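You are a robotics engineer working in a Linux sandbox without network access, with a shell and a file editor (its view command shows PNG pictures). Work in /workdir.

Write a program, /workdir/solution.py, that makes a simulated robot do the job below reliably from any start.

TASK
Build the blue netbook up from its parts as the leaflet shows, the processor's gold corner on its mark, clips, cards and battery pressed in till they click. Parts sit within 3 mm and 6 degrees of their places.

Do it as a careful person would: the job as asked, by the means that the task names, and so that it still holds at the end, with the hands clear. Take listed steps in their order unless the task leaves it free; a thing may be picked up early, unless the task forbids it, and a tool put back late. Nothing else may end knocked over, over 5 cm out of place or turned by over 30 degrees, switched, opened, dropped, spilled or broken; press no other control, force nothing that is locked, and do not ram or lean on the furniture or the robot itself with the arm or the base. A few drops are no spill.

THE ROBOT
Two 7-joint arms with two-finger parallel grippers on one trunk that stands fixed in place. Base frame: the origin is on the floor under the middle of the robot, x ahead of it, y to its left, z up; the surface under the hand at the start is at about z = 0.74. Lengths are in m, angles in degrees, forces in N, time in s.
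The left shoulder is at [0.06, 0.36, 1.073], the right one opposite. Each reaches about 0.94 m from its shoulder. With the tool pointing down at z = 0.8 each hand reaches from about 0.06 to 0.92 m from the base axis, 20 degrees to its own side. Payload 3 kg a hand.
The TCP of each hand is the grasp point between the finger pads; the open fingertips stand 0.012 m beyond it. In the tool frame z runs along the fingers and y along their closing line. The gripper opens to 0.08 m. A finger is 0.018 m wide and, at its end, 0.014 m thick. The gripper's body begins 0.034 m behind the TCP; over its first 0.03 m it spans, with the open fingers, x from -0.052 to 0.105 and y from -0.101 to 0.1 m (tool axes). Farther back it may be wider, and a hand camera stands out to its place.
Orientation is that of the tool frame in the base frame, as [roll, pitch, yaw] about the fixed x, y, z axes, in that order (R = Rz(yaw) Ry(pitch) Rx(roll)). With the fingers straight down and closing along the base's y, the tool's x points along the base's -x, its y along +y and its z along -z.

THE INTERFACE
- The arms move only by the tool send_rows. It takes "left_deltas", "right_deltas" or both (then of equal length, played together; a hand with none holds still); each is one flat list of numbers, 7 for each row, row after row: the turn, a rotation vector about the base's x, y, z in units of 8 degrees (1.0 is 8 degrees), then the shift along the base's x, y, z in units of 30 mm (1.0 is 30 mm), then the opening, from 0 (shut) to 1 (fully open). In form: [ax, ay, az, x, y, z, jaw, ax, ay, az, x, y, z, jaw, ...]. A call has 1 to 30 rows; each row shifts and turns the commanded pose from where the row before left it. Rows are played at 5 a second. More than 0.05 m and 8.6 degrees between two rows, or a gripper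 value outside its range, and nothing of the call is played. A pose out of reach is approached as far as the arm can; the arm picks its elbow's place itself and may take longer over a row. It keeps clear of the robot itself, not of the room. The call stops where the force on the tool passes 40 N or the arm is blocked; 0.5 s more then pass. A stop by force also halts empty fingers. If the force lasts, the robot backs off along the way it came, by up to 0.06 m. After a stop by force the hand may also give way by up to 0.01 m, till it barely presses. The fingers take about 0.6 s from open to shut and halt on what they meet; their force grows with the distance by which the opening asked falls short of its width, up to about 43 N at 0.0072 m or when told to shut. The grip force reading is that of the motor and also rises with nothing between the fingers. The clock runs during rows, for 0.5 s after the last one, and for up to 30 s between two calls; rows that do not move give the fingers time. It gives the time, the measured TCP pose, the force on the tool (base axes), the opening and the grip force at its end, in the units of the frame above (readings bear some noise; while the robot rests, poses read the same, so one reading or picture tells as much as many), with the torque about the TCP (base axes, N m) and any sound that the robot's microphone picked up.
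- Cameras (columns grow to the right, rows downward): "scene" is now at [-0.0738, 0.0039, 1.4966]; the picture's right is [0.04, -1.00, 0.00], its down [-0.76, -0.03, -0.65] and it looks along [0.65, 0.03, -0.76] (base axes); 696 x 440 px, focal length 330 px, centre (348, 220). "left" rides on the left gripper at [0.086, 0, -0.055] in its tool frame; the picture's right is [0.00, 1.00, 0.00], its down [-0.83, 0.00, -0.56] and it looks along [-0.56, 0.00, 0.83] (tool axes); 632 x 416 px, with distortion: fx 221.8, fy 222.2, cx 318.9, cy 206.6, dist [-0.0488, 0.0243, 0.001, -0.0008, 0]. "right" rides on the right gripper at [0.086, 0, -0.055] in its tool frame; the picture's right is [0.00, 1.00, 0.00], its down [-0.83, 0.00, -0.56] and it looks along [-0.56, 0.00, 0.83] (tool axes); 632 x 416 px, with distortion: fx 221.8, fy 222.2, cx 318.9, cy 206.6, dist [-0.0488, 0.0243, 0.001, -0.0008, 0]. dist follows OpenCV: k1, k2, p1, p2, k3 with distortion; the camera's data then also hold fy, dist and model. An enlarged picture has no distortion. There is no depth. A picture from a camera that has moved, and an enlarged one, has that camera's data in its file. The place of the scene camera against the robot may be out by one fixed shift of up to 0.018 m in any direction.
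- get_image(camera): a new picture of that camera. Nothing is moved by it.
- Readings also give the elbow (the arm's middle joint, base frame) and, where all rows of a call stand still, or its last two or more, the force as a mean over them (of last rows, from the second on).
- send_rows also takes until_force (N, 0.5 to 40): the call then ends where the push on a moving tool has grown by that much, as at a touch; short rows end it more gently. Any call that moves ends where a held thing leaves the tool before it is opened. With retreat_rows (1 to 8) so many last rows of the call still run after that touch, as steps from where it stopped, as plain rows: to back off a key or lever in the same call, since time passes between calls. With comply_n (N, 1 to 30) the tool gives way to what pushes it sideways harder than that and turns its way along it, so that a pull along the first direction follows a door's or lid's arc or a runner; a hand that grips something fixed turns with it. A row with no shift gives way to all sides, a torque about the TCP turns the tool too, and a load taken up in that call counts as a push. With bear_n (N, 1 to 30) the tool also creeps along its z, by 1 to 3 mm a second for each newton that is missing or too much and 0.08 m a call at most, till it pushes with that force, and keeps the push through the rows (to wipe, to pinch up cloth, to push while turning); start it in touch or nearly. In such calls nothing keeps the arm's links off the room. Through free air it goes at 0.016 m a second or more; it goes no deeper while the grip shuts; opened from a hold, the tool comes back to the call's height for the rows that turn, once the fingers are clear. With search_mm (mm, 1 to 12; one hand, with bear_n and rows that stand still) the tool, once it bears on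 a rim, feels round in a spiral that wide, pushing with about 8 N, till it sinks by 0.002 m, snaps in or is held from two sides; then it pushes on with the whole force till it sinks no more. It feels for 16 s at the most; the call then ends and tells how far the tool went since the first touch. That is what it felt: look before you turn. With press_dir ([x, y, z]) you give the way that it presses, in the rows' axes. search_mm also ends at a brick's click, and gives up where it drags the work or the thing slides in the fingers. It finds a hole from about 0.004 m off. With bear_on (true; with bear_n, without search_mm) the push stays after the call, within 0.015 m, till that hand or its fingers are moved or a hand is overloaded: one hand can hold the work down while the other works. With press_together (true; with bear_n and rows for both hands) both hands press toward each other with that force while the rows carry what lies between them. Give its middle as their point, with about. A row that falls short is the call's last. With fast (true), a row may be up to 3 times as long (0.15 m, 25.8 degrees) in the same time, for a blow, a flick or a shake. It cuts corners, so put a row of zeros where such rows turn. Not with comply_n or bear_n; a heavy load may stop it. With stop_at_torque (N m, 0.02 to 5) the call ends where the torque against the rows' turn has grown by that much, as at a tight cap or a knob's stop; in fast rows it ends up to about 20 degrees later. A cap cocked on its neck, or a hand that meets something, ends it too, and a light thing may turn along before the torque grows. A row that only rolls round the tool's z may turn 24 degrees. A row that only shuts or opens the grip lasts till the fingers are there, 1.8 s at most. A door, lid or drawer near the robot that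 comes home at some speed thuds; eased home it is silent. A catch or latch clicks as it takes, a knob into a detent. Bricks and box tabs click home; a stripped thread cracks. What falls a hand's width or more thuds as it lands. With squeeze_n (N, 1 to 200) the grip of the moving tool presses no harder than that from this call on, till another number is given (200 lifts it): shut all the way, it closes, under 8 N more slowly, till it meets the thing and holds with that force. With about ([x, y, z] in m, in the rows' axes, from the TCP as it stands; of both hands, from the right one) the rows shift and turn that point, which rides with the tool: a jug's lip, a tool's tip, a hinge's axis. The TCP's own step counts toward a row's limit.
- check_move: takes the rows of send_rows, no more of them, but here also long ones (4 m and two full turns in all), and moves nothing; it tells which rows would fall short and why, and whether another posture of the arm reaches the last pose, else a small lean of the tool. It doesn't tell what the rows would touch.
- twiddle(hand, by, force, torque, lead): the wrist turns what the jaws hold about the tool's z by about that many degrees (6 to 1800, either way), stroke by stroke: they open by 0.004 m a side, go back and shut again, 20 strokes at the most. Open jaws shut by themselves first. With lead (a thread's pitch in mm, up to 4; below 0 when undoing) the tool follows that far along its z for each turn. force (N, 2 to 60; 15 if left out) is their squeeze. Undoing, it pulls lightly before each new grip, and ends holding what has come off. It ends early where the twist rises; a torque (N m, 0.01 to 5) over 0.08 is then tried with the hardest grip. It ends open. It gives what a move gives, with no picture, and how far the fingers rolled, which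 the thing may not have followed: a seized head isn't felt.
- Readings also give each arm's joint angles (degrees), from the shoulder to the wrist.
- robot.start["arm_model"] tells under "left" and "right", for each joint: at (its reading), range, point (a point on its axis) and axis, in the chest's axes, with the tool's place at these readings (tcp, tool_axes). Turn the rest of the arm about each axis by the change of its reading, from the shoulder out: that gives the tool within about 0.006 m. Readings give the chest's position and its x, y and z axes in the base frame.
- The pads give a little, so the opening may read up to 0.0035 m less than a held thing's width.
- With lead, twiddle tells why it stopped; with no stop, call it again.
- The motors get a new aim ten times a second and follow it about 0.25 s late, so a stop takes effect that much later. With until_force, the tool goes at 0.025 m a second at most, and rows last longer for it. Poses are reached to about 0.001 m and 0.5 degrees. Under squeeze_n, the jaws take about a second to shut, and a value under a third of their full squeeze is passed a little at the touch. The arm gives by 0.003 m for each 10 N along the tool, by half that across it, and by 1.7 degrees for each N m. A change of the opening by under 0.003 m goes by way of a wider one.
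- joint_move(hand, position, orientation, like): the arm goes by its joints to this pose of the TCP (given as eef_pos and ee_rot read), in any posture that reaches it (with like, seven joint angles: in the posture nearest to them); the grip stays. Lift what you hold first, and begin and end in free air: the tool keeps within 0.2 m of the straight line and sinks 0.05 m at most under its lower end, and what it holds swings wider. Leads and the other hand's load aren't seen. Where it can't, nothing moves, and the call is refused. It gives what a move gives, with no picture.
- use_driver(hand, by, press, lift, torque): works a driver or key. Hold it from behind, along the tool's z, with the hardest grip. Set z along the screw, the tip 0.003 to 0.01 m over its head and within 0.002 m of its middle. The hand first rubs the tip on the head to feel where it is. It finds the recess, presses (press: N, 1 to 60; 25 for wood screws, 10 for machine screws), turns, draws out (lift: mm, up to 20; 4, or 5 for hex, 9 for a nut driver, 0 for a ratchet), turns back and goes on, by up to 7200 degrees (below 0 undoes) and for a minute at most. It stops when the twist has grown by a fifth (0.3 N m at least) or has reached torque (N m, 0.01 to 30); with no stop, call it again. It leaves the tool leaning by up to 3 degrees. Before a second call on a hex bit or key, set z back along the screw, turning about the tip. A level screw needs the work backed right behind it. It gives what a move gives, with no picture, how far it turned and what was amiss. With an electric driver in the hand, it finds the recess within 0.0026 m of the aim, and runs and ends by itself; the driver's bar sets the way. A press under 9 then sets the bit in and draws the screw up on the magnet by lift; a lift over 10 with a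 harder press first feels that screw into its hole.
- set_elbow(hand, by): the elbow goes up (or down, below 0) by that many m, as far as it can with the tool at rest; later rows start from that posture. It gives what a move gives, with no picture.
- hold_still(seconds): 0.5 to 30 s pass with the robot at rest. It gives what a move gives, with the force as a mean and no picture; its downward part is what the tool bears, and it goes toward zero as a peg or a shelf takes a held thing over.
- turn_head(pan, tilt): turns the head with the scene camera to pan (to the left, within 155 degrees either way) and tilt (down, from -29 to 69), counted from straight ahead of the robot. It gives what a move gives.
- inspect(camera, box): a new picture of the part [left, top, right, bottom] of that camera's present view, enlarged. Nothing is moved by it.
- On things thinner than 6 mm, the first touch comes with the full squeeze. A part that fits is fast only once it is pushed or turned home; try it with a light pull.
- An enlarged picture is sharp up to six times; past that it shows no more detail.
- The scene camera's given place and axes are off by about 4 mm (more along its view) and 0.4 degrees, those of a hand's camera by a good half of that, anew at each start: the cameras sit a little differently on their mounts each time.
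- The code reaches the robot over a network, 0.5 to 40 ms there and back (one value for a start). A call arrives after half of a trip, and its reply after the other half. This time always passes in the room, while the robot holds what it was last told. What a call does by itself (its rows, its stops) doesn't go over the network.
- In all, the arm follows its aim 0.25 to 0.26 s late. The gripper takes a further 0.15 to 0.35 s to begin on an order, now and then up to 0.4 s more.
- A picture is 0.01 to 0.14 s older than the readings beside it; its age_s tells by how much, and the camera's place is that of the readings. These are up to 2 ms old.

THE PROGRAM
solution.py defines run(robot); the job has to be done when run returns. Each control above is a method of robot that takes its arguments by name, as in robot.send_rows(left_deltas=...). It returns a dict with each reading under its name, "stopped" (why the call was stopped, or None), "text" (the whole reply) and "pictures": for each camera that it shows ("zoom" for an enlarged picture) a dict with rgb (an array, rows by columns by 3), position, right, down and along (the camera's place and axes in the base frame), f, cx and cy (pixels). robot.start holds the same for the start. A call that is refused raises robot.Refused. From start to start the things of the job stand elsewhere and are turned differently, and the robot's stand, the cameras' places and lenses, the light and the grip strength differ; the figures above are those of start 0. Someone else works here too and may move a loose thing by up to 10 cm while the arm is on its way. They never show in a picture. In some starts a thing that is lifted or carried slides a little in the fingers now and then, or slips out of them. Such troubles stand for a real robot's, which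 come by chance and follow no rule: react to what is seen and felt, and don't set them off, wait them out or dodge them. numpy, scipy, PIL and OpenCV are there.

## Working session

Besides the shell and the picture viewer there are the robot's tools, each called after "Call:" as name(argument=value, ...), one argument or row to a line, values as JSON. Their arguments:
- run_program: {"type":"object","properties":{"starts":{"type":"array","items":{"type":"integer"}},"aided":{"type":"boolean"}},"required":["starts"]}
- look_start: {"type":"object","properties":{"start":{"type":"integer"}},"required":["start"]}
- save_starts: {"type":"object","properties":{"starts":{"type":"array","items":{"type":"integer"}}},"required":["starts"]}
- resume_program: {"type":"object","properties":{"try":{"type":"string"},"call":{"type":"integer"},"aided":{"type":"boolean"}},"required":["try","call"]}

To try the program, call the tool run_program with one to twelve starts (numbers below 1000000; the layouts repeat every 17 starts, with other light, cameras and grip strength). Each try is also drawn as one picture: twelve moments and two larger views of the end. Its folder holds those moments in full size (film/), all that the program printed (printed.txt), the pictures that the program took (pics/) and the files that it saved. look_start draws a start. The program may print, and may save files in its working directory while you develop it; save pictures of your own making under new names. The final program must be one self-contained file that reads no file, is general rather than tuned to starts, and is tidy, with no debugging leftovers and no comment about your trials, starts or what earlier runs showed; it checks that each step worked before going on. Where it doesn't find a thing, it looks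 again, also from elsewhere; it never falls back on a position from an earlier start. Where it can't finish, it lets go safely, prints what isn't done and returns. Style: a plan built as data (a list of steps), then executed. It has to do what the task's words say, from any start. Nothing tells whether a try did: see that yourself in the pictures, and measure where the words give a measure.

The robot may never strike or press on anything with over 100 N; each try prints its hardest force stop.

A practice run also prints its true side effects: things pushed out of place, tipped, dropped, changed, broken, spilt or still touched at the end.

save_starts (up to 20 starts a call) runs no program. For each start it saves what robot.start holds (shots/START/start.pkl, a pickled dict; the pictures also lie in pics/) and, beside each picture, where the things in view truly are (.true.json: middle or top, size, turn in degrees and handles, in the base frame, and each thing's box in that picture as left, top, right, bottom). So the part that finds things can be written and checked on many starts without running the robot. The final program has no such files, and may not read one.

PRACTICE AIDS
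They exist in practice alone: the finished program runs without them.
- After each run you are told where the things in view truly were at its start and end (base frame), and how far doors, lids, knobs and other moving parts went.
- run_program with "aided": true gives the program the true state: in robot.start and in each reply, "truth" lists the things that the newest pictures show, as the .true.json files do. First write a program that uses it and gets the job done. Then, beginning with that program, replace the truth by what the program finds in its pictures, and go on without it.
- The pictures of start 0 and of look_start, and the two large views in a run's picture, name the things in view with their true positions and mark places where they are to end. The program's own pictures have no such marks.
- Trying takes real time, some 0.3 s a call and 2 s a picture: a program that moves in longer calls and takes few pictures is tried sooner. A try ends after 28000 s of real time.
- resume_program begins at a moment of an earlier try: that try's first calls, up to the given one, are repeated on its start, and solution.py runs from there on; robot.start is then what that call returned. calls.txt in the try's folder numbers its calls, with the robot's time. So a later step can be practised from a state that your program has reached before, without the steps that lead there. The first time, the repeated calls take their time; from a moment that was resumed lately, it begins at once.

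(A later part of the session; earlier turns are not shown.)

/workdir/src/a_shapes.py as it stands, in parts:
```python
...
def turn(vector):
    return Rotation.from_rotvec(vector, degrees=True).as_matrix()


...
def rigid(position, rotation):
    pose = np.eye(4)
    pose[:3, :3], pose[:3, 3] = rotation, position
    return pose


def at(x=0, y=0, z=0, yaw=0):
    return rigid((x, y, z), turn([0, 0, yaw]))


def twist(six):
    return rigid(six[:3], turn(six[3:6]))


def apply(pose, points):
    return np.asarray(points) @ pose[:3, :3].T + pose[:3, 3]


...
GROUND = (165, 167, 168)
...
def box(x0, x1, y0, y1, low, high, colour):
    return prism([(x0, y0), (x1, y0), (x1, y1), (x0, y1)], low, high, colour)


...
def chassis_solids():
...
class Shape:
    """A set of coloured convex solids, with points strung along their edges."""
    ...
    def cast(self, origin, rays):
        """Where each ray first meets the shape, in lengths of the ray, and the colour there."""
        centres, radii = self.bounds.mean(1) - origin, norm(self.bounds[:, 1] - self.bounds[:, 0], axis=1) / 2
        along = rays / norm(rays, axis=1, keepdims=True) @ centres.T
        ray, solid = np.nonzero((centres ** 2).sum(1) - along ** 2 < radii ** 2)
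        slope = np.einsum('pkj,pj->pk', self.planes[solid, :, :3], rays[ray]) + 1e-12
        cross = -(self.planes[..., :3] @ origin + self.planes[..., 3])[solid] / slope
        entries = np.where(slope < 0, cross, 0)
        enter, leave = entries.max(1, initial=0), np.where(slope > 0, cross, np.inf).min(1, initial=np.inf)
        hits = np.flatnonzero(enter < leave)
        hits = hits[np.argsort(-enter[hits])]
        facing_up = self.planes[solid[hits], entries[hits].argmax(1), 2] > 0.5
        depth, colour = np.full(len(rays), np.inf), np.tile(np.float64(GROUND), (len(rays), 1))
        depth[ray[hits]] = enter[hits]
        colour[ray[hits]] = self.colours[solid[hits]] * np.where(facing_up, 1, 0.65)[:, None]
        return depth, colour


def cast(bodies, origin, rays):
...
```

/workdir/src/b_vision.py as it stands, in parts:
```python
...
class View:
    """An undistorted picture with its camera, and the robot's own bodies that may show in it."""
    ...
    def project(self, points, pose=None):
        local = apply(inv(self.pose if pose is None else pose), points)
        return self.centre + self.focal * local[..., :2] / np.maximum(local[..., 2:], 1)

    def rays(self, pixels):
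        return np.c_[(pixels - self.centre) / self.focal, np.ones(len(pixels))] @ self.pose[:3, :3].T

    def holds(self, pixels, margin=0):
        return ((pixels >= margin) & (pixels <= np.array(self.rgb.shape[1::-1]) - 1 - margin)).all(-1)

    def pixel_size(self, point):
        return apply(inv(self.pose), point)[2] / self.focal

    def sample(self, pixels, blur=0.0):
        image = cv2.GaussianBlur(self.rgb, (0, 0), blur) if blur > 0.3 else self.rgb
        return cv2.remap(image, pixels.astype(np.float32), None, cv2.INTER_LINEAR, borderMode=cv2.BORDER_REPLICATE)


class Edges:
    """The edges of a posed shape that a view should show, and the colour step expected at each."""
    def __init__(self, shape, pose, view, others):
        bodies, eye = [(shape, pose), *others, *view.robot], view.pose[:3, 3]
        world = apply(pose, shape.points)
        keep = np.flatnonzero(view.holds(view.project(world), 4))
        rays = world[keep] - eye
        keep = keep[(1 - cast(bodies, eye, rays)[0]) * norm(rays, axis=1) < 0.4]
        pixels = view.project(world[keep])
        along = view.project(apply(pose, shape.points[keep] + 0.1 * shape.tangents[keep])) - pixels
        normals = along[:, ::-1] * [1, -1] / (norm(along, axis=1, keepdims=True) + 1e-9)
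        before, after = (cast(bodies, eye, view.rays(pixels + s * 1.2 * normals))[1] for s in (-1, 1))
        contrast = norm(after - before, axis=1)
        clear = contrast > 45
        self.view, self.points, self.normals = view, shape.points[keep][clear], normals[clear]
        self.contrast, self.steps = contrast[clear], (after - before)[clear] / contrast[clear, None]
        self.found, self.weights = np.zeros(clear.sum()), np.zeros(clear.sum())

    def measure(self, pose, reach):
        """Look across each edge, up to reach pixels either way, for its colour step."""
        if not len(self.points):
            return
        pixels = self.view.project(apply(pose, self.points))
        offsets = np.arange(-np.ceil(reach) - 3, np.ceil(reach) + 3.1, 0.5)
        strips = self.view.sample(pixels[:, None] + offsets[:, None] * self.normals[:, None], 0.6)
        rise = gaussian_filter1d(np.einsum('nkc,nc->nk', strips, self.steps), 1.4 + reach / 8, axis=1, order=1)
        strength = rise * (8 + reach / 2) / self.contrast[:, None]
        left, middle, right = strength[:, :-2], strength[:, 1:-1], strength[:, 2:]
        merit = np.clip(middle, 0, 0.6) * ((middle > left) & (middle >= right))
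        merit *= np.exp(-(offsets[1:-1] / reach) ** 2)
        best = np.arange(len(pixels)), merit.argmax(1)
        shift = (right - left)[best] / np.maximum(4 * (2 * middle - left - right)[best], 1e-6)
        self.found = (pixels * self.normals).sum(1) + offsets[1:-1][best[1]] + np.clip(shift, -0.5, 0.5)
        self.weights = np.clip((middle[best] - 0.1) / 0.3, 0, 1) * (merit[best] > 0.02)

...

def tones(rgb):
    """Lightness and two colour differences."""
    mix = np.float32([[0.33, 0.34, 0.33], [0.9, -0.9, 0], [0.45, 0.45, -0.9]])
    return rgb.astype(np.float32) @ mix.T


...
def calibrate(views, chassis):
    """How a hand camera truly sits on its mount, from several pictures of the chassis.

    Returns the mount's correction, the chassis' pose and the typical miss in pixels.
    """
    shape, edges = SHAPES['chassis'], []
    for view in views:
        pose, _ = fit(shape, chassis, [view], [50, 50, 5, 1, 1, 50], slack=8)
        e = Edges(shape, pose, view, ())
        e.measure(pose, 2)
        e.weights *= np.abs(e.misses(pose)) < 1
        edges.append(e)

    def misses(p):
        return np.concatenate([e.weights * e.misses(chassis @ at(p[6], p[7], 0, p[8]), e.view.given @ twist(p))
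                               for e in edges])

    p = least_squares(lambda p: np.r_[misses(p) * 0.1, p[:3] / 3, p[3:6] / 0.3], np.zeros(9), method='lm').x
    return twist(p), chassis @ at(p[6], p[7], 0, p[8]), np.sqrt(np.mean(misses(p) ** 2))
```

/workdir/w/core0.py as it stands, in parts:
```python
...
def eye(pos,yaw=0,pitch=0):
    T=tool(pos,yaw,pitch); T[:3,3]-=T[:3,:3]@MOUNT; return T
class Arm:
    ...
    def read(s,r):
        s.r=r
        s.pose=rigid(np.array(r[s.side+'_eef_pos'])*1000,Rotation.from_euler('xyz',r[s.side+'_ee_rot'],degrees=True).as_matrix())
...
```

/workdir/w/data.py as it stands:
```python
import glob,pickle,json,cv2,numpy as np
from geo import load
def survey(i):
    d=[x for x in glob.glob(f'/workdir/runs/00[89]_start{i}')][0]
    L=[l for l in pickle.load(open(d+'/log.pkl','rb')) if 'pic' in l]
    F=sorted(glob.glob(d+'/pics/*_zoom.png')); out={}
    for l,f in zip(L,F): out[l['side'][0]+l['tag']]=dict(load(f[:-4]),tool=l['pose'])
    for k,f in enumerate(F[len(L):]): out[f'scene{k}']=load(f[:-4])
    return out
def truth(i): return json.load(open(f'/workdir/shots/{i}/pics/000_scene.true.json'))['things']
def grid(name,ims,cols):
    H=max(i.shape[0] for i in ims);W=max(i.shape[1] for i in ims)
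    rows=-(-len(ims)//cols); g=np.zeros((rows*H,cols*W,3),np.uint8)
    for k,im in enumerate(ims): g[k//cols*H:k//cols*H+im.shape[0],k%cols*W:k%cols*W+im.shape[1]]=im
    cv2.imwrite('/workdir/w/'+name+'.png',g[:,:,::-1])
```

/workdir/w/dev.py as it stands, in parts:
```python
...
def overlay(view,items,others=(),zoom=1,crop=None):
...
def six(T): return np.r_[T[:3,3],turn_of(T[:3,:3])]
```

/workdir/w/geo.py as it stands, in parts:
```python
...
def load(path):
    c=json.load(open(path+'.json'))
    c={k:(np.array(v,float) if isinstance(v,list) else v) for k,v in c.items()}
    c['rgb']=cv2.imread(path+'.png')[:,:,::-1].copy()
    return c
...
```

View /workdir/w/a.png

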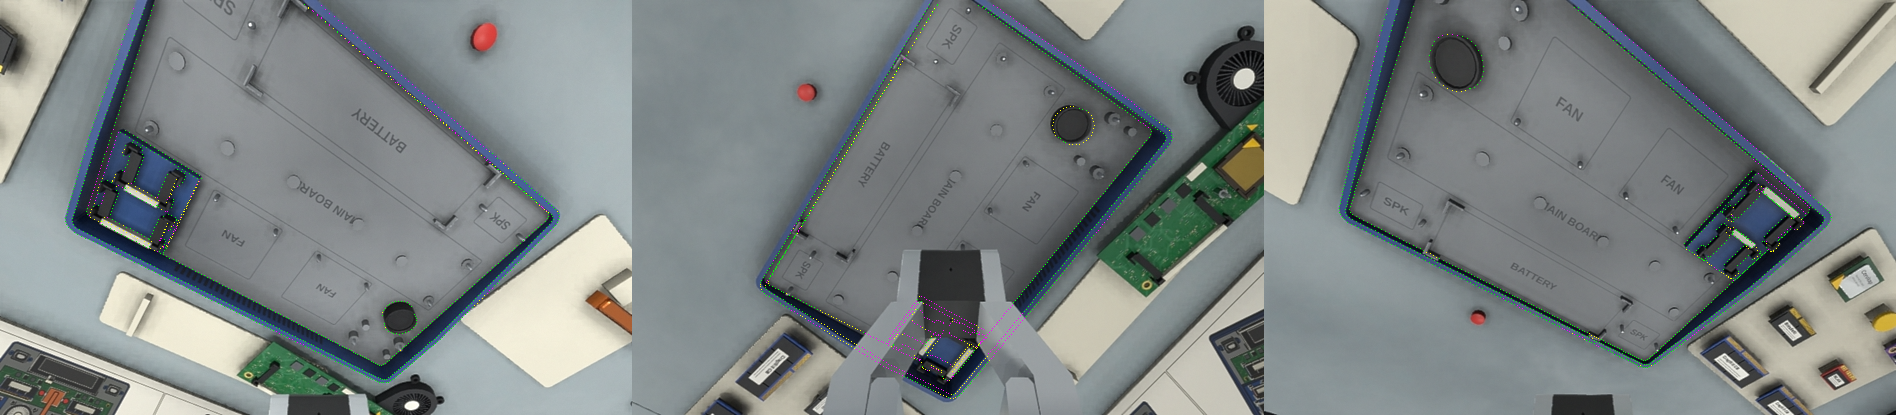

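```bash
cd /workdir/src; python3 - <<'E'
s=open('b_vision.py').read()
s=s.replace("""        self.contrast, self.steps = contrast[clear], (after - before)[clear] / contrast[clear, None]
""","""        self.before, self.after, self.contrast = before[clear], after[clear], contrast[clear]
        self.steps = (self.after - self.before) / self.contrast[:, None]
""")
s=s.replace("""        best = np.arange(len(pixels)), merit.argmax(1)
""","""        unlike = sum(((np.roll(strips, side, 1)[:, 1:-1] - colour[:, None]) ** 2).sum(-1)
                     for side, colour in ((4, self.before), (-4, self.after)))
        best = np.arange(len(pixels)), (merit / (1 + unlike / 60 ** 2)).argmax(1)
""")
open('b_vision.py','w').write(s)
s=open('a_shapes.py').read()
s=s.replace("np.where(facing_up, 1, 0.65)","np.where(facing_up, 1, 0.55)")
s+='''

UNKNOWN = (np.nan,) * 3
FINGER = Shape([box(-9.5, 9.5, 0, 15, -0.3, 19, UNKNOWN),
                (box(-11, 11, 8, 28, 0, 37, UNKNOWN)[0], box(-9.5, 9.5, 0, 15, 17, 0, UNKNOWN)[1], UNKNOWN),
                box(-11, 11, 8, 28, 36, 50, UNKNOWN)])
'''
open('a_shapes.py','w').write(s)
E
cd ../w; cat >> dev.py <<'E'
NOM=rigid([85.6,0,-54.4],turn([0,-34.25,0])@np.array([[0,-1,0],[1,0,0],[0,0,1.]]))
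TIPS=rigid([0,0,12.3],np.diag([-1.,1,-1]))
def gain_of(p):
    v=View(p); g=np.stack(np.meshgrid(np.arange(330,800,10),np.arange(-400,400,10),[740]),-1).reshape(1,-1,3); px=v.project(g)
    return np.array(GROUND)/np.median(v.sample(px)[v.holds(px)],0)
def hv(p,gain=1,mount=np.eye(4),w=0,eef=False):
    v=View(p,mount,gain)
    if eef: v.given=p['tool']@NOM; v.pose=v.given@mount
    H=v.given@inv(NOM)@TIPS
    v.robot=[(FINGER,H@at(0,0,0,a)@at(0,w/2)) for a in (0,180)]
    return v
E
cat > t4.py <<'E'
from dev import *
import pickle
for eef in (False,True):
  out={}; D=[]; E=[]
  for i in range(17):
    S=survey(i); t=truth(i)[0]; c=np.array(t['centre'])*1000; T=at(c[0],c[1],740,t['yaw']); r=[]
    for h in 'lr':
        g=gain_of(S[h+'wide450_0'])
        vs=[hv(S[f'{h}cal{k}'],g,eef=eef) for k in range(3)]
        m,p,e=calibrate(vs,T); out[i,h]=m; r.append(p); E.append(np.r_[(p-T)[:2,3],e])
        if eef: print(i if h=='l' else '   |',g,six(m),'%.2f'%e,end=' ')
    D.append(six(inv(r[0])@r[1])[[0,1,5]])
    if eef: print('diff',D[-1])
    out[i]=r[0]
  print(eef,'L-R rms',np.sqrt(np.mean(np.square(D),0)),'vs truth',np.sqrt(np.mean(np.square(E),0)))
pickle.dump(out,open('cal.pkl','wb'))
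E
sed -i 's/\[50, 50, 5, 1, 1, 50\], slack=8/[50, 50, 3, 0.1, 0.1, 50], slack=8/' ../src/b_vision.py; python3 t4.py
```

```text
False L-R rms [0.73 0.64 0.33] vs truth [0.64 0.6  0.5 ]
0 [1.01 1.02 1.03] [ 1.97  0.21  0.64 -0.14  0.06  0.09] 0.31    | [1.1  1.1  1.11] [ 0.01 -1.5   0.84  0.14 -0.11  0.05] 0.31 diff [ 0.34 -0.14 -0.24]
1 [1.23 1.2  1.15] [-1.27  0.41 -1.84  0.13 -0.13  0.  ] 0.34    | [1.56 1.48 1.38] [ 1.29  0.39  0.29 -0.08  0.17  0.03] 0.31 diff [-0.08 -0.   -0.02]
2 [1.24 1.2  1.13] [-0.62 -0.39  0.48 -0.09 -0.08  0.15] 0.39    | [1.39 1.27 1.2 ] [-2.24  2.86  5.24  0.04 -0.18  0.04] 0.35 diff [-0.01  0.2  -0.02]
3 [1.33 1.28 1.31] [-2.61 -1.4  -0.82 -0.05  0.05 -0.3 ] 0.35    | [1.35 1.28 1.26] [-1.11 -0.66 -1.04  0.01 -0.07  0.11] 0.29 diff [-0.06 -0.02 -0.29]
4 [1.21 1.15 1.15] [-1.74 -4.06 -2.74 -0.18 -0.01  0.51] 0.92    | [1.31 1.28 1.29] [ 0.26 -0.91  3.91 -0.02  0.05 -0.1 ] 0.30 diff [-0.16 -0.59  0.58]
5 [1.25 1.25 1.25] [ 1.42  1.41  2.01 -0.02 -0.25  0.06] 0.62    | [1.28 1.28 1.23] [ 1.21  1.26  3.45  0.03 -0.05  0.  ] 0.35 diff [ 0.02  0.21 -0.3 ]
6 [1.5  1.18 1.04] [ 0.5  -2.55 -6.42  0.18  0.1  -0.06] 0.30    | [1.31 1.24 1.24] [ 0.33  1.73 -0.25 -0.04  0.01 -0.02] 0.33 diff [0.18 0.16 0.02]
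7 [1.36 1.28 1.27] [-1.3  -0.95  2.45  0.11 -0.05 -0.04] 0.32    | [1.37 1.31 1.3 ] [ 1.26  1.54  4.46 -0.01 -0.05  0.06] 0.30 diff [ 0.25 -0.23 -0.09]
8 [1.17 1.12 1.09] [1.51 0.54 0.34 0.02 0.09 0.07] 0.34    | [1.19 1.13 1.09] [ 2.64 -1.33 -0.2   0.01  0.09 -0.11] 0.29 diff [0.09 0.06 0.08]
9 [1.19 1.18 1.17] [-0.76 -1.89  0.33  0.11  0.06  0.05] 0.48    | [1.25 1.27 1.25] [2.06 0.16 0.72 0.01 0.02 0.04] 0.36 diff [-0.43 -0.13  0.09]
10 [1.41 1.3  1.33] [ 0.33 -2.58  6.26 -0.37 -0.   -0.58] 1.43    | [1.18 1.11 1.08] [ 0.26  1.06 -3.74 -0.18 -0.06 -0.21] 0.35 diff [-0.73  0.57 -0.37]
11 [1.46 1.46 1.54] [-0.49 -1.06 -5.8   0.09  0.1   0.07] 0.37    | [1.47 1.29 1.24] [ 0.93 -0.89  2.29  0.2   0.07  0.23] 0.34 diff [-0.21 -0.35  0.4 ]
12 [1.02 0.99 1.  ] [ 0.64 -1.88  4.02 -0.01  0.24 -0.16] 0.32    | [1.29 1.24 1.22] [ 1.51 -2.31  3.    0.19 -0.01  0.06] 0.41 diff [-0.05  0.36 -0.21]
13 [1.27 1.23 1.16] [ 0.39 -0.17 -2.56 -0.12  0.1   0.21] 0.34    | [1.29 1.26 1.22] [-1.    0.11 -3.82 -0.   -0.18  0.06] 0.30 diff [-0.13 -0.08 -0.06]
14 [1.28 1.23 1.21] [-2.37  0.87  2.25 -0.01 -0.14 -0.  ] 0.32    | [1.25 1.24 1.22] [-1.35  1.02 -0.55  0.04 -0.09 -0.11] 0.28 diff [ 0.06 -0.04  0.15]
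15 [1.33 1.22 1.14] [1.26 0.53 1.36 0.07 0.03 0.11] 0.30    | [1.63 1.46 1.34] [-1.46  0.84  2.71 -0.09 -0.1   0.32] 0.40 diff [ 0.14  0.2  -0.12]
16 [1.31 1.3  1.28] [ 0.93 -1.47 -3.96  0.05  0.11 -0.01] 0.31    | [1.24 1.2  1.18] [ 0.65 -1.28  1.42  0.13  0.03  0.08] 0.31 diff [-0.22  0.02  0.1 ]
True L-R rms [0.25 0.26 0.24] vs truth [0.38 0.32 0.45]
```

```bash
cd /workdir/w; cat > t5.py <<'E'
from dev import *
ims=[]
for i,h in ((4,'l'),(10,'l'),(5,'l'),(11,'r'),(11,'l'),(3,'l'),(3,'r')):
    S=survey(i); t=truth(i)[0]; c=np.array(t['centre'])*1000; T=at(c[0],c[1],740,t['yaw']); s=''; g=gain_of(S[h+'wide450_0'])
    for k in range(3):
        v=hv(S[f'{h}cal{k}'],g,eef=True); p,sc=fit(SHAPES['chassis'],T,[v],[50,50,3,.1,.1,50],slack=8)
        s+=' | %.2f %s'%(sc,six(inv(T)@p))
        if i in (4,10): ims.append(overlay(v,[(SHAPES['chassis'],p)]))
    print(i,h,s)
grid('a',ims,3)
E
python3 t5.py
```

```text
4 l  | 0.76 [-2.85  2.93 -0.34  0.01  0.05 -0.05] | 0.72 [ 2.2   6.19 -5.52 -0.05 -0.07  0.16] | 0.84 [ 2.97 -2.24  0.12 -0.06  0.01 -0.04]
10 l  | 0.92 [-3.65 -0.22  5.38 -0.02  0.04 -0.02] | 0.58 [-0.18 -2.82  6.    0.08 -0.01  0.07] | 0.82 [ 3.87  1.64  5.12  0.03 -0.04  0.15]
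5 l  | 0.89 [ 3.18  1.05  0.79 -0.03 -0.04  0.69] | 0.78 [ 0.45 -0.6   1.52  0.02  0.09  0.2 ] | 0.88 [-2.51 -0.47  0.7   0.05  0.03  0.73]
11 r  | 0.79 [ 1.6  -0.09  2.65 -0.01 -0.06  0.36] | 0.74 [-1.13  1.56  3.22  0.05  0.03  0.3 ] | 0.80 [-1.62  0.66  2.76 -0.04  0.1   0.26]
11 l  | 0.70 [-2.13  4.7  -4.34  0.01  0.01 -0.3 ] | 0.70 [ 2.92  2.55 -5.61 -0.04 -0.13 -0.06] | 0.80 [ 2.23 -3.34 -4.01 -0.06  0.07 -0.25]
3 l  | 0.84 [ 1.2  -3.06 -0.11 -0.04 -0.07  0.07] | 0.77 [-2.32 -0.29 -0.69  0.01  0.02  0.16] | 0.88 [-1.18  2.98 -0.15 -0.03 -0.03 -0.03]
3 r  | 0.87 [-0.97 -1.26 -0.35  0.04  0.01  0.26] | 0.80 [ 1.71 -1.07 -0.89 -0.04  0.02  0.23] | 0.91 [ 1.02  1.31 -0.59  0.02 -0.    0.2 ]
```

View /workdir/w/a.png

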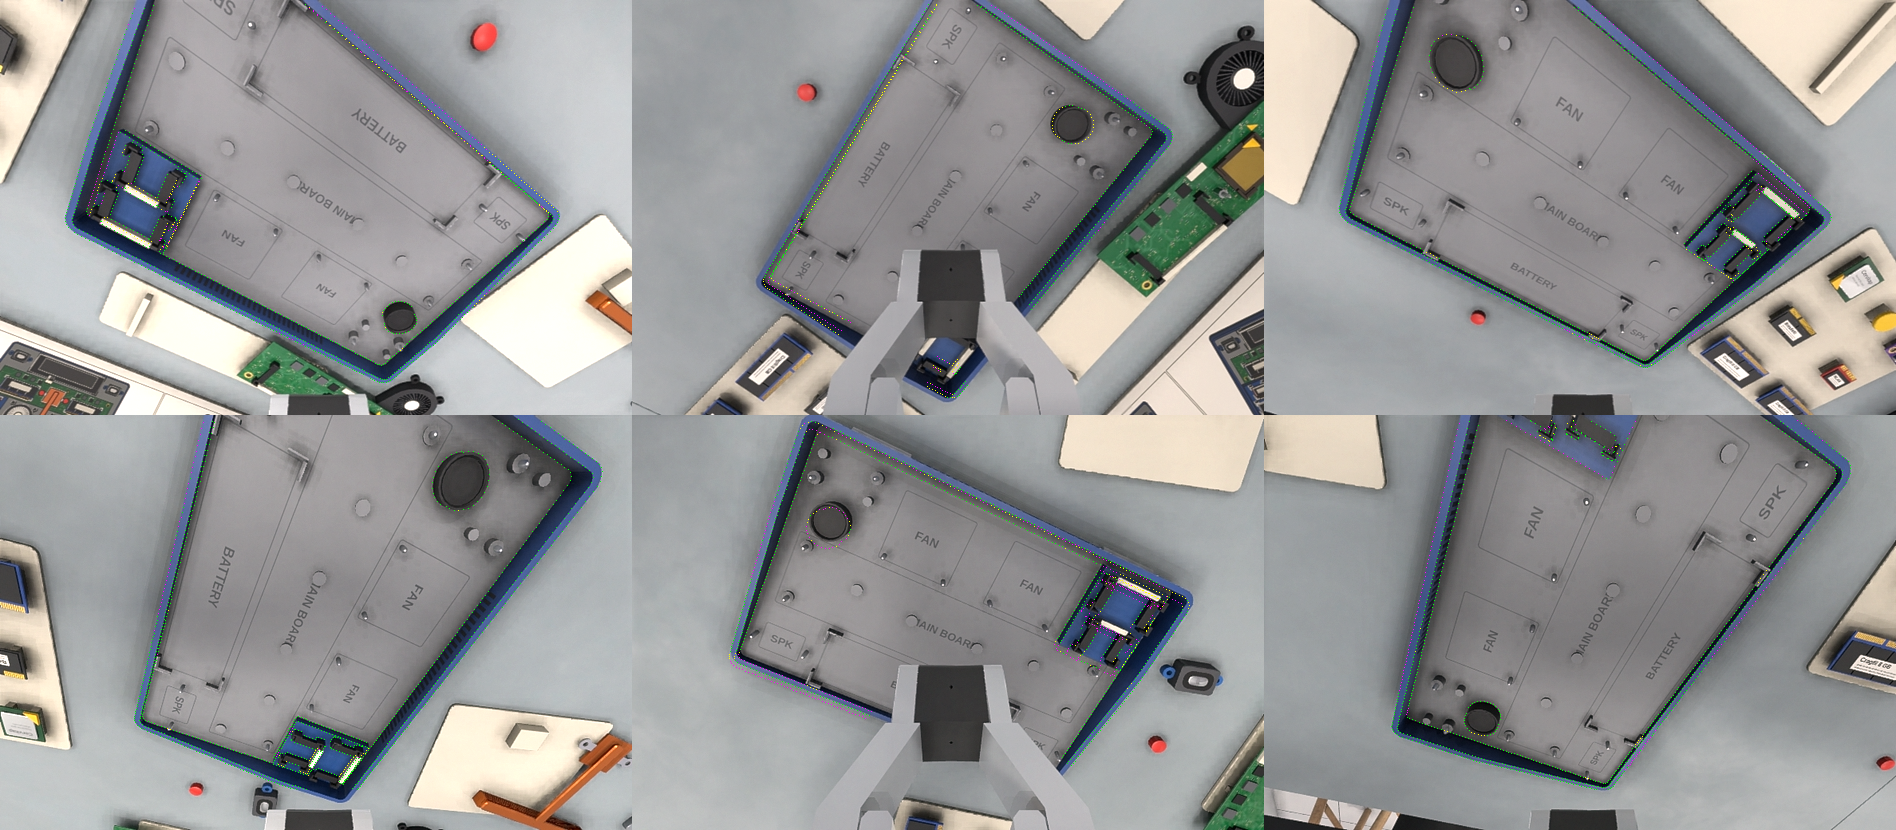

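```bash
cd /workdir/src; python3 - <<'E'
s=open('b_vision.py').read()
a=s.index("    def measure(self"); b=s.index("def tones(")
s=s[:a]+'''    def across(self, pose, camera=None):
        """Each edge point's place in the picture, measured across its edge."""
        return (self.view.project(apply(pose, self.points), camera) * self.normals).sum(1)

    def profiles(self, pose, reach):
        """The strength of the expected colour step, and its merit, every half pixel across each edge."""
        offsets = np.arange(-2 * reach - 8, 2 * reach + 9) / 2
        pixels = self.view.project(apply(pose, self.points))
        strips = self.view.sample(pixels[:, None] + offsets[:, None] * self.normals[:, None], 0.6)
        rise = gaussian_filter1d(np.einsum('nkc,nc->nk', strips, self.steps), 1.5, axis=1, order=1)
        strength = (9 * rise / self.contrast[:, None])[:, 8:-8]
        unlike = ((strips[:, 4:-12] - self.before[:, None]) ** 2 + (strips[:, 12:-4] - self.after[:, None]) ** 2)
        return strength, np.clip(strength, 0, 0.6) * (0.3 + 0.7 / (1 + unlike.sum(-1) / 70 ** 2))

    def measure(self, pose, reach):
        """Find each edge in the picture, up to reach pixels from where the pose puts it."""
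        strength, merit = self.profiles(pose, reach)
        offsets = np.arange(1 - 2 * reach, 2 * reach) / 2
        left, middle, right = strength[:, :-2], strength[:, 1:-1], strength[:, 2:]
        merit = merit[:, 1:-1] * (middle > left) * (middle >= right) * np.exp(-(offsets / reach) ** 2)
        best = np.arange(len(merit)), merit.argmax(1)
        shift = (right - left)[best] / np.maximum(4 * (2 * middle - left - right)[best], 1e-6)
        self.found = self.across(pose) + offsets[best[1]] + np.clip(shift, -0.5, 0.5)
        self.weights = np.clip((middle[best] - 0.1) / 0.3, 0, 1) * (merit[best] > 0)

    def misses(self, pose, camera=None):
        return self.across(pose, camera) - self.found


def search(edges, posed):
    """The change of pose, in units of its spread, under which most edges fall on their colour steps."""
    rates = np.vstack([np.array([e.across(posed(d)) - e.across(posed(-d)) for d in np.eye(6) / 2]).T for e in edges])
    reach = int(np.clip(3 * norm(rates, axis=1).max(), 3, 80))
    merit = np.vstack([e.profiles(posed(np.zeros(6)), reach)[1] for e in edges])
    some = slice(None, None, len(rates) // 300 + 1)
    random, best = np.random.default_rng(0), np.zeros((1, 6))
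    for width in (1.2, 0.4, 0.2, 0.08):
        table = gaussian_filter1d(merit[some], max(1, reach * width / 8), axis=1)
        trials = np.repeat(best, 3000 // len(best), 0) + width * random.standard_normal((3000, 6))
        columns = np.clip(np.rint(2 * (rates[some] @ trials.T + reach)), 0, 4 * reach).astype(int)
        score = np.take_along_axis(table, columns, 1).mean(0) * (1 - 0.004 * (trials ** 2).sum(1))
        best = trials[np.argsort(-score)[:30]]
    return best[0]


def fit(shape, pose, views, spread, others=()):
    """Fit a shape's edges to pictures. spread: how uncertain each of the pose's six parts is.

    Returns the pose and the share of the visible edges that the pictures bear out.
    """
    pivot = pose @ at(*shape.middle)
    pixel = min(view.pixel_size(pivot[:3, 3]) for view in views)

    def posed(change):
        return pivot @ twist(change * spread) @ at(*-shape.middle)

    def residuals(change):
        misses = np.concatenate([e.misses(posed(change)) for e in edges])
        robust = np.sign(misses) * np.sqrt(weights * np.log1p((misses / 0.7) ** 2))
        return np.r_[robust * np.sqrt(15 / (weights.sum() + 15)) / (0.4 + 0.1 / pixel), change]

    change = np.zeros(6)
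    for reach in (None, 4, 3, 2):
        if reach in (None, 4):
            edges = [Edges(shape, posed(change), view, others) for view in views]
            edges = [e for e in edges if len(e.points) > 8]
        if not edges:
            return pose, 0.0
        if reach is None:
            change = search(edges, posed)
            continue
        for e in edges:
            e.measure(posed(change), reach)
        weights = np.concatenate([e.weights for e in edges])
        change = least_squares(residuals, change, method='lm', max_nfev=60).x
    agreeing = weights * (np.abs(np.concatenate([e.misses(posed(change)) for e in edges])) < 1 + 0.25 / pixel)
    return posed(change), agreeing.sum() / max(len(agreeing), 30)


'''+s[b:]
s=s.replace("[50, 50, 3, 0.1, 0.1, 50], slack=8","(4, 4, 3, 0.2, 0.2, 0.7)")
s=s.replace("""        self.found, self.weights = np.zeros(clear.sum()), np.zeros(clear.sum())
""","""        self.found = self.weights = None
""")
open('b_vision.py','w').write(s)
E
cd ../w; sed -i 's/for eef in (False,True)/for eef in (True,)/; s/else .   |.,g,six/else "  |",six/' t4.py; time python3 t4.py
```

```text
0 [ 1.97  0.21  0.65 -0.14  0.06  0.09] 0.31   | [ 0.02 -1.49  0.84  0.14 -0.12  0.05] 0.31 diff [ 0.33 -0.12 -0.24]
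1 [-1.28  0.4  -1.83  0.13 -0.14  0.02] 0.35   | [ 1.27  0.39  0.29 -0.08  0.18  0.03] 0.30 diff [-0.08  0.02 -0.  ]
2 [-0.47 -0.31  0.5  -0.08 -0.09  0.11] 0.35   | [-2.23  2.86  5.25  0.04 -0.18  0.04] 0.35 diff [ 0.    0.19 -0.03]
3 [-2.61 -1.4  -0.81 -0.05  0.05 -0.3 ] 0.35   | [-1.12 -0.66 -1.04  0.01 -0.07  0.11] 0.29 diff [-0.06 -0.01 -0.28]
4 [-1.57 -4.25 -2.78 -0.22 -0.06  0.53] 0.93   | [ 0.25 -0.93  3.91 -0.02  0.05 -0.11] 0.30 diff [-0.14 -0.6   0.62]
5 [ 1.37  1.5   2.06 -0.01 -0.24  0.06] 0.60   | [ 1.22  1.25  3.45  0.03 -0.05  0.  ] 0.35 diff [ 0.03  0.24 -0.32]
6 [ 0.48 -2.54 -6.41  0.18  0.1  -0.06] 0.30   | [ 0.34  1.73 -0.24 -0.04  0.01 -0.02] 0.32 diff [0.18 0.15 0.03]
7 [-1.3  -0.96  2.45  0.11 -0.05 -0.03] 0.32   | [ 1.29  1.53  4.46 -0.01 -0.06  0.05] 0.31 diff [ 0.25 -0.21 -0.08]
8 [1.49 0.53 0.35 0.02 0.09 0.07] 0.34   | [ 2.65 -1.33 -0.19  0.01  0.09 -0.11] 0.29 diff [0.09 0.05 0.09]
9 [-0.76 -1.9   0.33  0.11  0.06  0.05] 0.48   | [2.06 0.16 0.72 0.01 0.02 0.04] 0.36 diff [-0.43 -0.12  0.09]
10 [-0.86 -0.36  6.45 -0.09  0.08 -0.14] 0.35   | [ 0.29  1.08 -3.73 -0.17 -0.06 -0.21] 0.35 diff [-0.47  0.02  0.2 ]
11 [-0.52 -1.03 -5.77  0.1   0.11  0.07] 0.37   | [ 0.94 -0.89  2.29  0.2   0.07  0.22] 0.34 diff [-0.2  -0.32  0.4 ]
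12 [ 0.64 -1.88  4.02 -0.01  0.24 -0.16] 0.31   | [ 1.52 -2.31  3.01  0.19 -0.01  0.06] 0.41 diff [-0.05  0.36 -0.21]
13 [ 0.36 -0.17 -2.55 -0.12  0.11  0.22] 0.34   | [-0.98  0.12 -3.8  -0.   -0.19  0.05] 0.30 diff [-0.13 -0.09 -0.05]
14 [-2.35  0.86  2.25 -0.   -0.14 -0.  ] 0.33   | [-1.35  1.02 -0.54  0.04 -0.09 -0.11] 0.28 diff [ 0.06 -0.04  0.15]
15 [1.26 0.54 1.37 0.08 0.03 0.11] 0.30   | [-1.48  0.83  2.7  -0.09 -0.09  0.32] 0.40 diff [ 0.14  0.21 -0.13]
16 [ 0.92 -1.47 -3.95  0.05  0.12 -0.01] 0.31   | [ 0.67 -1.27  1.43  0.13  0.03  0.08] 0.31 diff [-0.23  0.01  0.1 ]
True L-R rms [0.22 0.22 0.24] vs truth [0.37 0.34 0.38]
real	0m48.665s
user	1m1.901s
sys	0m0.853s
```

```bash
cd /workdir/w; cat > t5.py <<'E'
from dev import *
ims=[]
for i,h in ((4,'l'),(5,'l'),(9,'l')):
    S=survey(i); t=truth(i)[0]; c=np.array(t['centre'])*1000; T=at(c[0],c[1],740,t['yaw']); s=''; g=gain_of(S[h+'wide450_0'])
    for k in range(3):
        v=hv(S[f'{h}cal{k}'],g,eef=True); p,sc=fit(SHAPES['chassis'],T,[v],(4,4,3,.2,.2,.7))
        s+=' | %.2f %s'%(sc,six(inv(T)@p))
        if k==1 and i<9: ims.append(overlay(v,[(SHAPES['chassis'],p)],zoom=2,crop=15))
    print(i,h,s)
grid('a',ims,2)
E
python3 t5.py
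```

```text
4 l  | 0.78 [-2.78  2.95 -0.37  0.03  0.11 -0.02] | 0.75 [ 2.22  6.14 -5.23 -0.17 -0.16  0.15] | 0.85 [ 2.97 -2.24  0.12 -0.08  0.   -0.05]
5 l  | 0.90 [ 3.15  1.05  0.78 -0.05 -0.06  0.68] | 0.78 [ 0.54 -0.63  1.5   0.05  0.18  0.23] | 0.90 [-2.48 -0.49  0.7   0.1   0.04  0.73]
9 l  | 0.91 [-0.92 -0.93  0.92  0.   -0.01 -0.12] | 0.74 [-1.02  2.42  1.15  0.16 -0.07  0.02] | 0.93 [ 1.96  1.19  1.64  0.07 -0.08 -0.15]
```

View /workdir/w/a.png

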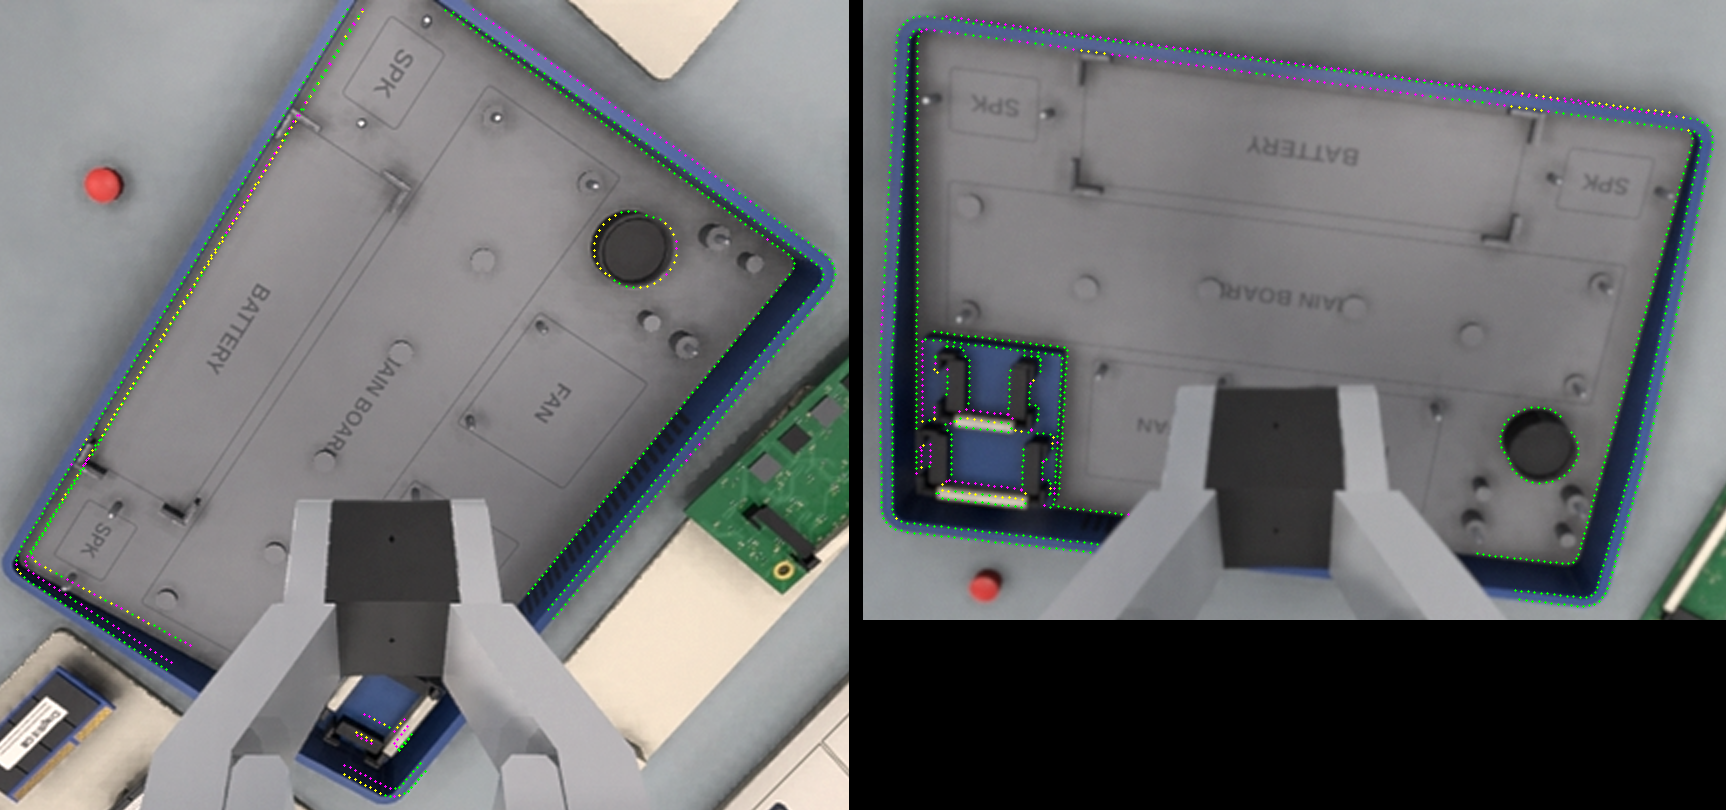

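```bash
cd /workdir/w; cat >> dev.py <<'E'
def refine(name,obs,solids,minn=25,thr=0.25,reach=4):
    """obs: (view,pose,others). per edge segment: outward and z displacement"""
    shape=SHAPES[name]; seg=[]; spacing=np.clip(shape.radius/35,0.6,2.5); info={}
    for si,(top,bottom,col) in enumerate(solids):
        for li,loop in enumerate((top,bottom) if top[0,2]-bottom[0,2]>0.5 else (top,)):
            for k,(a,b) in enumerate(zip(loop,np.roll(loop,1,axis=0))):
                n=max(1,round(norm(b-a)/spacing)); o=np.cross(b-a,[0,0,1]); o/=norm(o); o*=np.sign(o@((a+b)/2-loop.mean(0)))
                key=(si,li,int(round(np.degrees(np.arctan2(o[1],o[0]))/90))%4); seg+=[(key,o)]*n; info.setdefault(key,[]).append((a+b)/2)
    tree=cKDTree(np.c_[shape.points,shape.tangents]); rows={}; cols={}
    for view,pose,others in obs:
        e=Edges(shape,pose,view,others)
        if len(e.points)<5: continue
        e.measure(pose,reach); m=-e.misses(pose); P=e.points.copy(); base=e.across(pose)
        idx=cKDTree(shape.points).query(P)[1]; O=np.array([seg[i][1] for i in idx])
        e.points=P+O*.1; jo=(e.across(pose)-base)*10; e.points=P+[0,0,.1]; jz=(e.across(pose)-base)*10; e.points=P
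        sc=1/view.pixel_size(apply(pose,shape.middle))
        for i,w,a,b,c in zip(idx,e.weights,jo,jz,m): rows.setdefault(seg[i][0],[]).append((w,a/sc,b/sc,c/sc))
    for key in sorted(rows):
        r=np.array(rows[key]); ok=r[:,0]>.5
        if len(r)<minn: continue
        c=np.mean(info[key],0); tag='%2d %s %s at %s n=%d ok=%.2f'%(key[0],'tb'[key[1]],['+X','+Y','-X','-Y'][key[2]],np.round(c,1),len(r),ok.mean())
        if ok.sum()<10: print(tag); continue
        A,b=r[ok,1:3],r[ok,3]
        s=least_squares(lambda p:np.r_[A@p-b,p[1]*.04*np.sqrt(len(b))],[0,0],loss='soft_l1',f_scale=.15)
        if np.abs(s.x).max()>thr or ok.mean()<.6: print(tag,'out %.2f up %.2f rms %.2f'%(*s.x,np.median(np.abs(s.fun))))
def colours(name,obs):
    shape=SHAPES[name]; acc={}
    for view,pose,others in obs:
        g=np.stack(np.meshgrid(np.arange(0,632,3.),np.arange(0,415,3.)),-1).reshape(-1,2); B=[(shape,pose),*others,*view.robot]
        cs=[cast(B,view.pose[:3,3],view.rays(g+d))[1] for d in ((0,0),(2,0),(-2,0),(0,2),(0,-2))]
        same=np.all([np.abs(c-cs[0]).sum(1)<1 for c in cs],0); px=view.rgb[g[:,1].astype(int),g[:,0].astype(int)]
        for c in np.unique(cs[0][same],axis=0):
            k=same&(cs[0]==c).all(1)
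            if k.sum()>5: acc.setdefault(tuple(c.round().astype(int).tolist()),[]).append(np.median(px[k],0))
    for c,v in acc.items(): print('   colour',c,len(v),np.median(v,0).round(),'+-',np.std(v,0).round())
E
cat > t6.py <<'E'
from dev import *
import pickle
C=pickle.load(open('cal.pkl','rb')); obs=[]
for i in (0,1,2,6,7,8,12,13,14,15,16):
    S=survey(i)
    for h in 'lr':
        g=gain_of(S[h+'wide450_0'])
        for k in range(3): obs.append((hv(S[f'{h}cal{k}'],g,C[i,h],eef=True),C[i],()))
refine('chassis',obs,chassis_solids(),minn=150); colours('chassis',obs[::2])
E
python3 t6.py
```

```text
 0 t +X at [130.9   6.2  10. ] n=3183 ok=0.92 out 0.00 up 0.38 rms 0.12
 0 t +Y at [ 0.  87.9 10. ] n=5096 ok=0.87 out -0.08 up 0.37 rms 0.13
 0 t -X at [-130.9    6.2   10. ] n=3609 ok=0.99 out -0.04 up 0.33 rms 0.13
 0 t -Y at [  0.  -87.9  10. ] n=5604 ok=0.91 out -0.64 up 1.12 rms 0.16
 1 t +X at [126.  52.  16.] n=982 ok=0.60 out -0.62 up 1.53 rms 0.28
 1 t +Y at [101.  84.  16.] n=616 ok=0.48 out 0.15 up -0.21 rms 0.20
 1 b -X at [76. 52. 10.] n=1169 ok=0.93 out 0.40 up 0.99 rms 0.11
 1 b -Y at [101.  20.  10.] n=636 ok=1.00 out 0.11 up 0.25 rms 0.16
 2 t +X at [-90.6  34.   20.2] n=156 ok=0.96 out -0.31 up -1.42 rms 0.41
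 2 t +Y at [-102.    45.4   20.2] n=377 ok=0.99 out -0.42 up 0.02 rms 0.18
 2 t -X at [-113.4   34.    20.2] n=441 ok=1.00 out -0.26 up -0.28 rms 0.28
 2 t -Y at [-102.    22.6   20.2] n=251 ok=0.98 out -0.44 up -0.69 rms 0.24
 2 b +X at [-90.6  34.   10. ] n=410 ok=1.00 out -0.19 up 0.32 rms 0.14
 7 t +Y at [ 0.  92.5 27. ] n=5529 ok=0.79 out 0.21 up -0.34 rms 0.10
 7 b +Y at [ 0.  92.5  1. ] n=408 ok=0.52 out 0.33 up 0.38 rms 0.16
12 t +X at [-131.   -29.8   21.2] n=2258 ok=1.00 out -0.09 up -0.57 rms 0.12
12 t -X at [-135.   -29.8   21.2] n=2222 ok=0.92 out 0.10 up -0.43 rms 0.12
16 t +Y at [  0.  -88.5  14.9] n=5825 ok=0.88 out 0.53 up 0.74 rms 0.29
16 t -Y at [  0.  -92.5  14.5] n=5762 ok=0.69 out 0.10 up 0.36 rms 0.11
16 b -Y at [  0.  -92.5   1. ] n=408 ok=0.24 out 0.58 up -0.12 rms 0.15
20 t +X at [135.  -29.8  21.2] n=2219 ok=0.88 out 0.08 up -0.27 rms 0.11
20 t -X at [131.  -29.8  21.2] n=2268 ok=1.00 out -0.01 up -0.34 rms 0.12
21 t +X at [87. 66. 20.] n=467 ok=0.95 out 0.15 up -0.28 rms 0.13
21 t -X at [81. 66. 20.] n=169 ok=0.64 out 0.39 up -4.01 rms 0.72
21 b -X at [81. 66. 16.] n=226 ok=0.94 out 0.32 up 0.63 rms 0.17
22 t +X at [121.  66.  20.] n=226 ok=0.35 out 0.06 up -0.12 rms 0.19
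22 b -X at [115.  66.  16.] n=428 ok=0.99 out 0.23 up 0.62 rms 0.15
23 t -Y at [101.   77.5  21.4] n=682 ok=1.00 out 0.03 up -1.19 rms 0.16
23 b -Y at [101.   77.5  16. ] n=484 ok=0.91 out -0.07 up 3.79 rms 0.20
32 t -X at [87. 35. 20.] n=155 ok=0.64 out 0.26 up -4.16 rms 0.56
32 b -X at [87. 35. 16.] n=260 ok=0.90 out 0.25 up 0.50 rms 0.13
33 b -X at [109.  35.  16.] n=450 ok=0.98 out 0.26 up 0.69 rms 0.13
34 t -Y at [101.   46.5  21.4] n=477 ok=1.00 out 0.06 up -1.11 rms 0.17
34 b +Y at [101.  50.  16.] n=152 ok=0.99 out 0.14 up 4.80 rms 0.15
34 b -Y at [101.   46.5  16. ] n=260 ok=0.95 out -0.11 up 3.74 rms 0.16
42 t +X at [118.3  44.8  22.6] n=153 ok=0.98 out -0.54 up -0.72 rms 0.39
   colour (21, 21, 22) 26 [21. 21. 24.] +- [7. 6. 5.]
   colour (32, 43, 72) 33 [24. 32. 53.] +- [4. 5. 7.]
   colour (38, 38, 40) 33 [60. 58. 58.] +- [9. 9. 8.]
   colour (58, 78, 130) 33 [ 71.  92. 140.] +- [11. 10. 13.]
   colour (140, 138, 140) 33 [138. 135. 136.] +- [9. 9. 9.]
   colour (165, 167, 168) 33 [165. 168. 169.] +- [9. 9. 9.]
   colour (220, 215, 205) 20 [227. 215. 197.] +- [23. 21. 20.]
   colour (121, 118, 113) 3 [83. 80. 74.] +- [10.  9.  9.]
```

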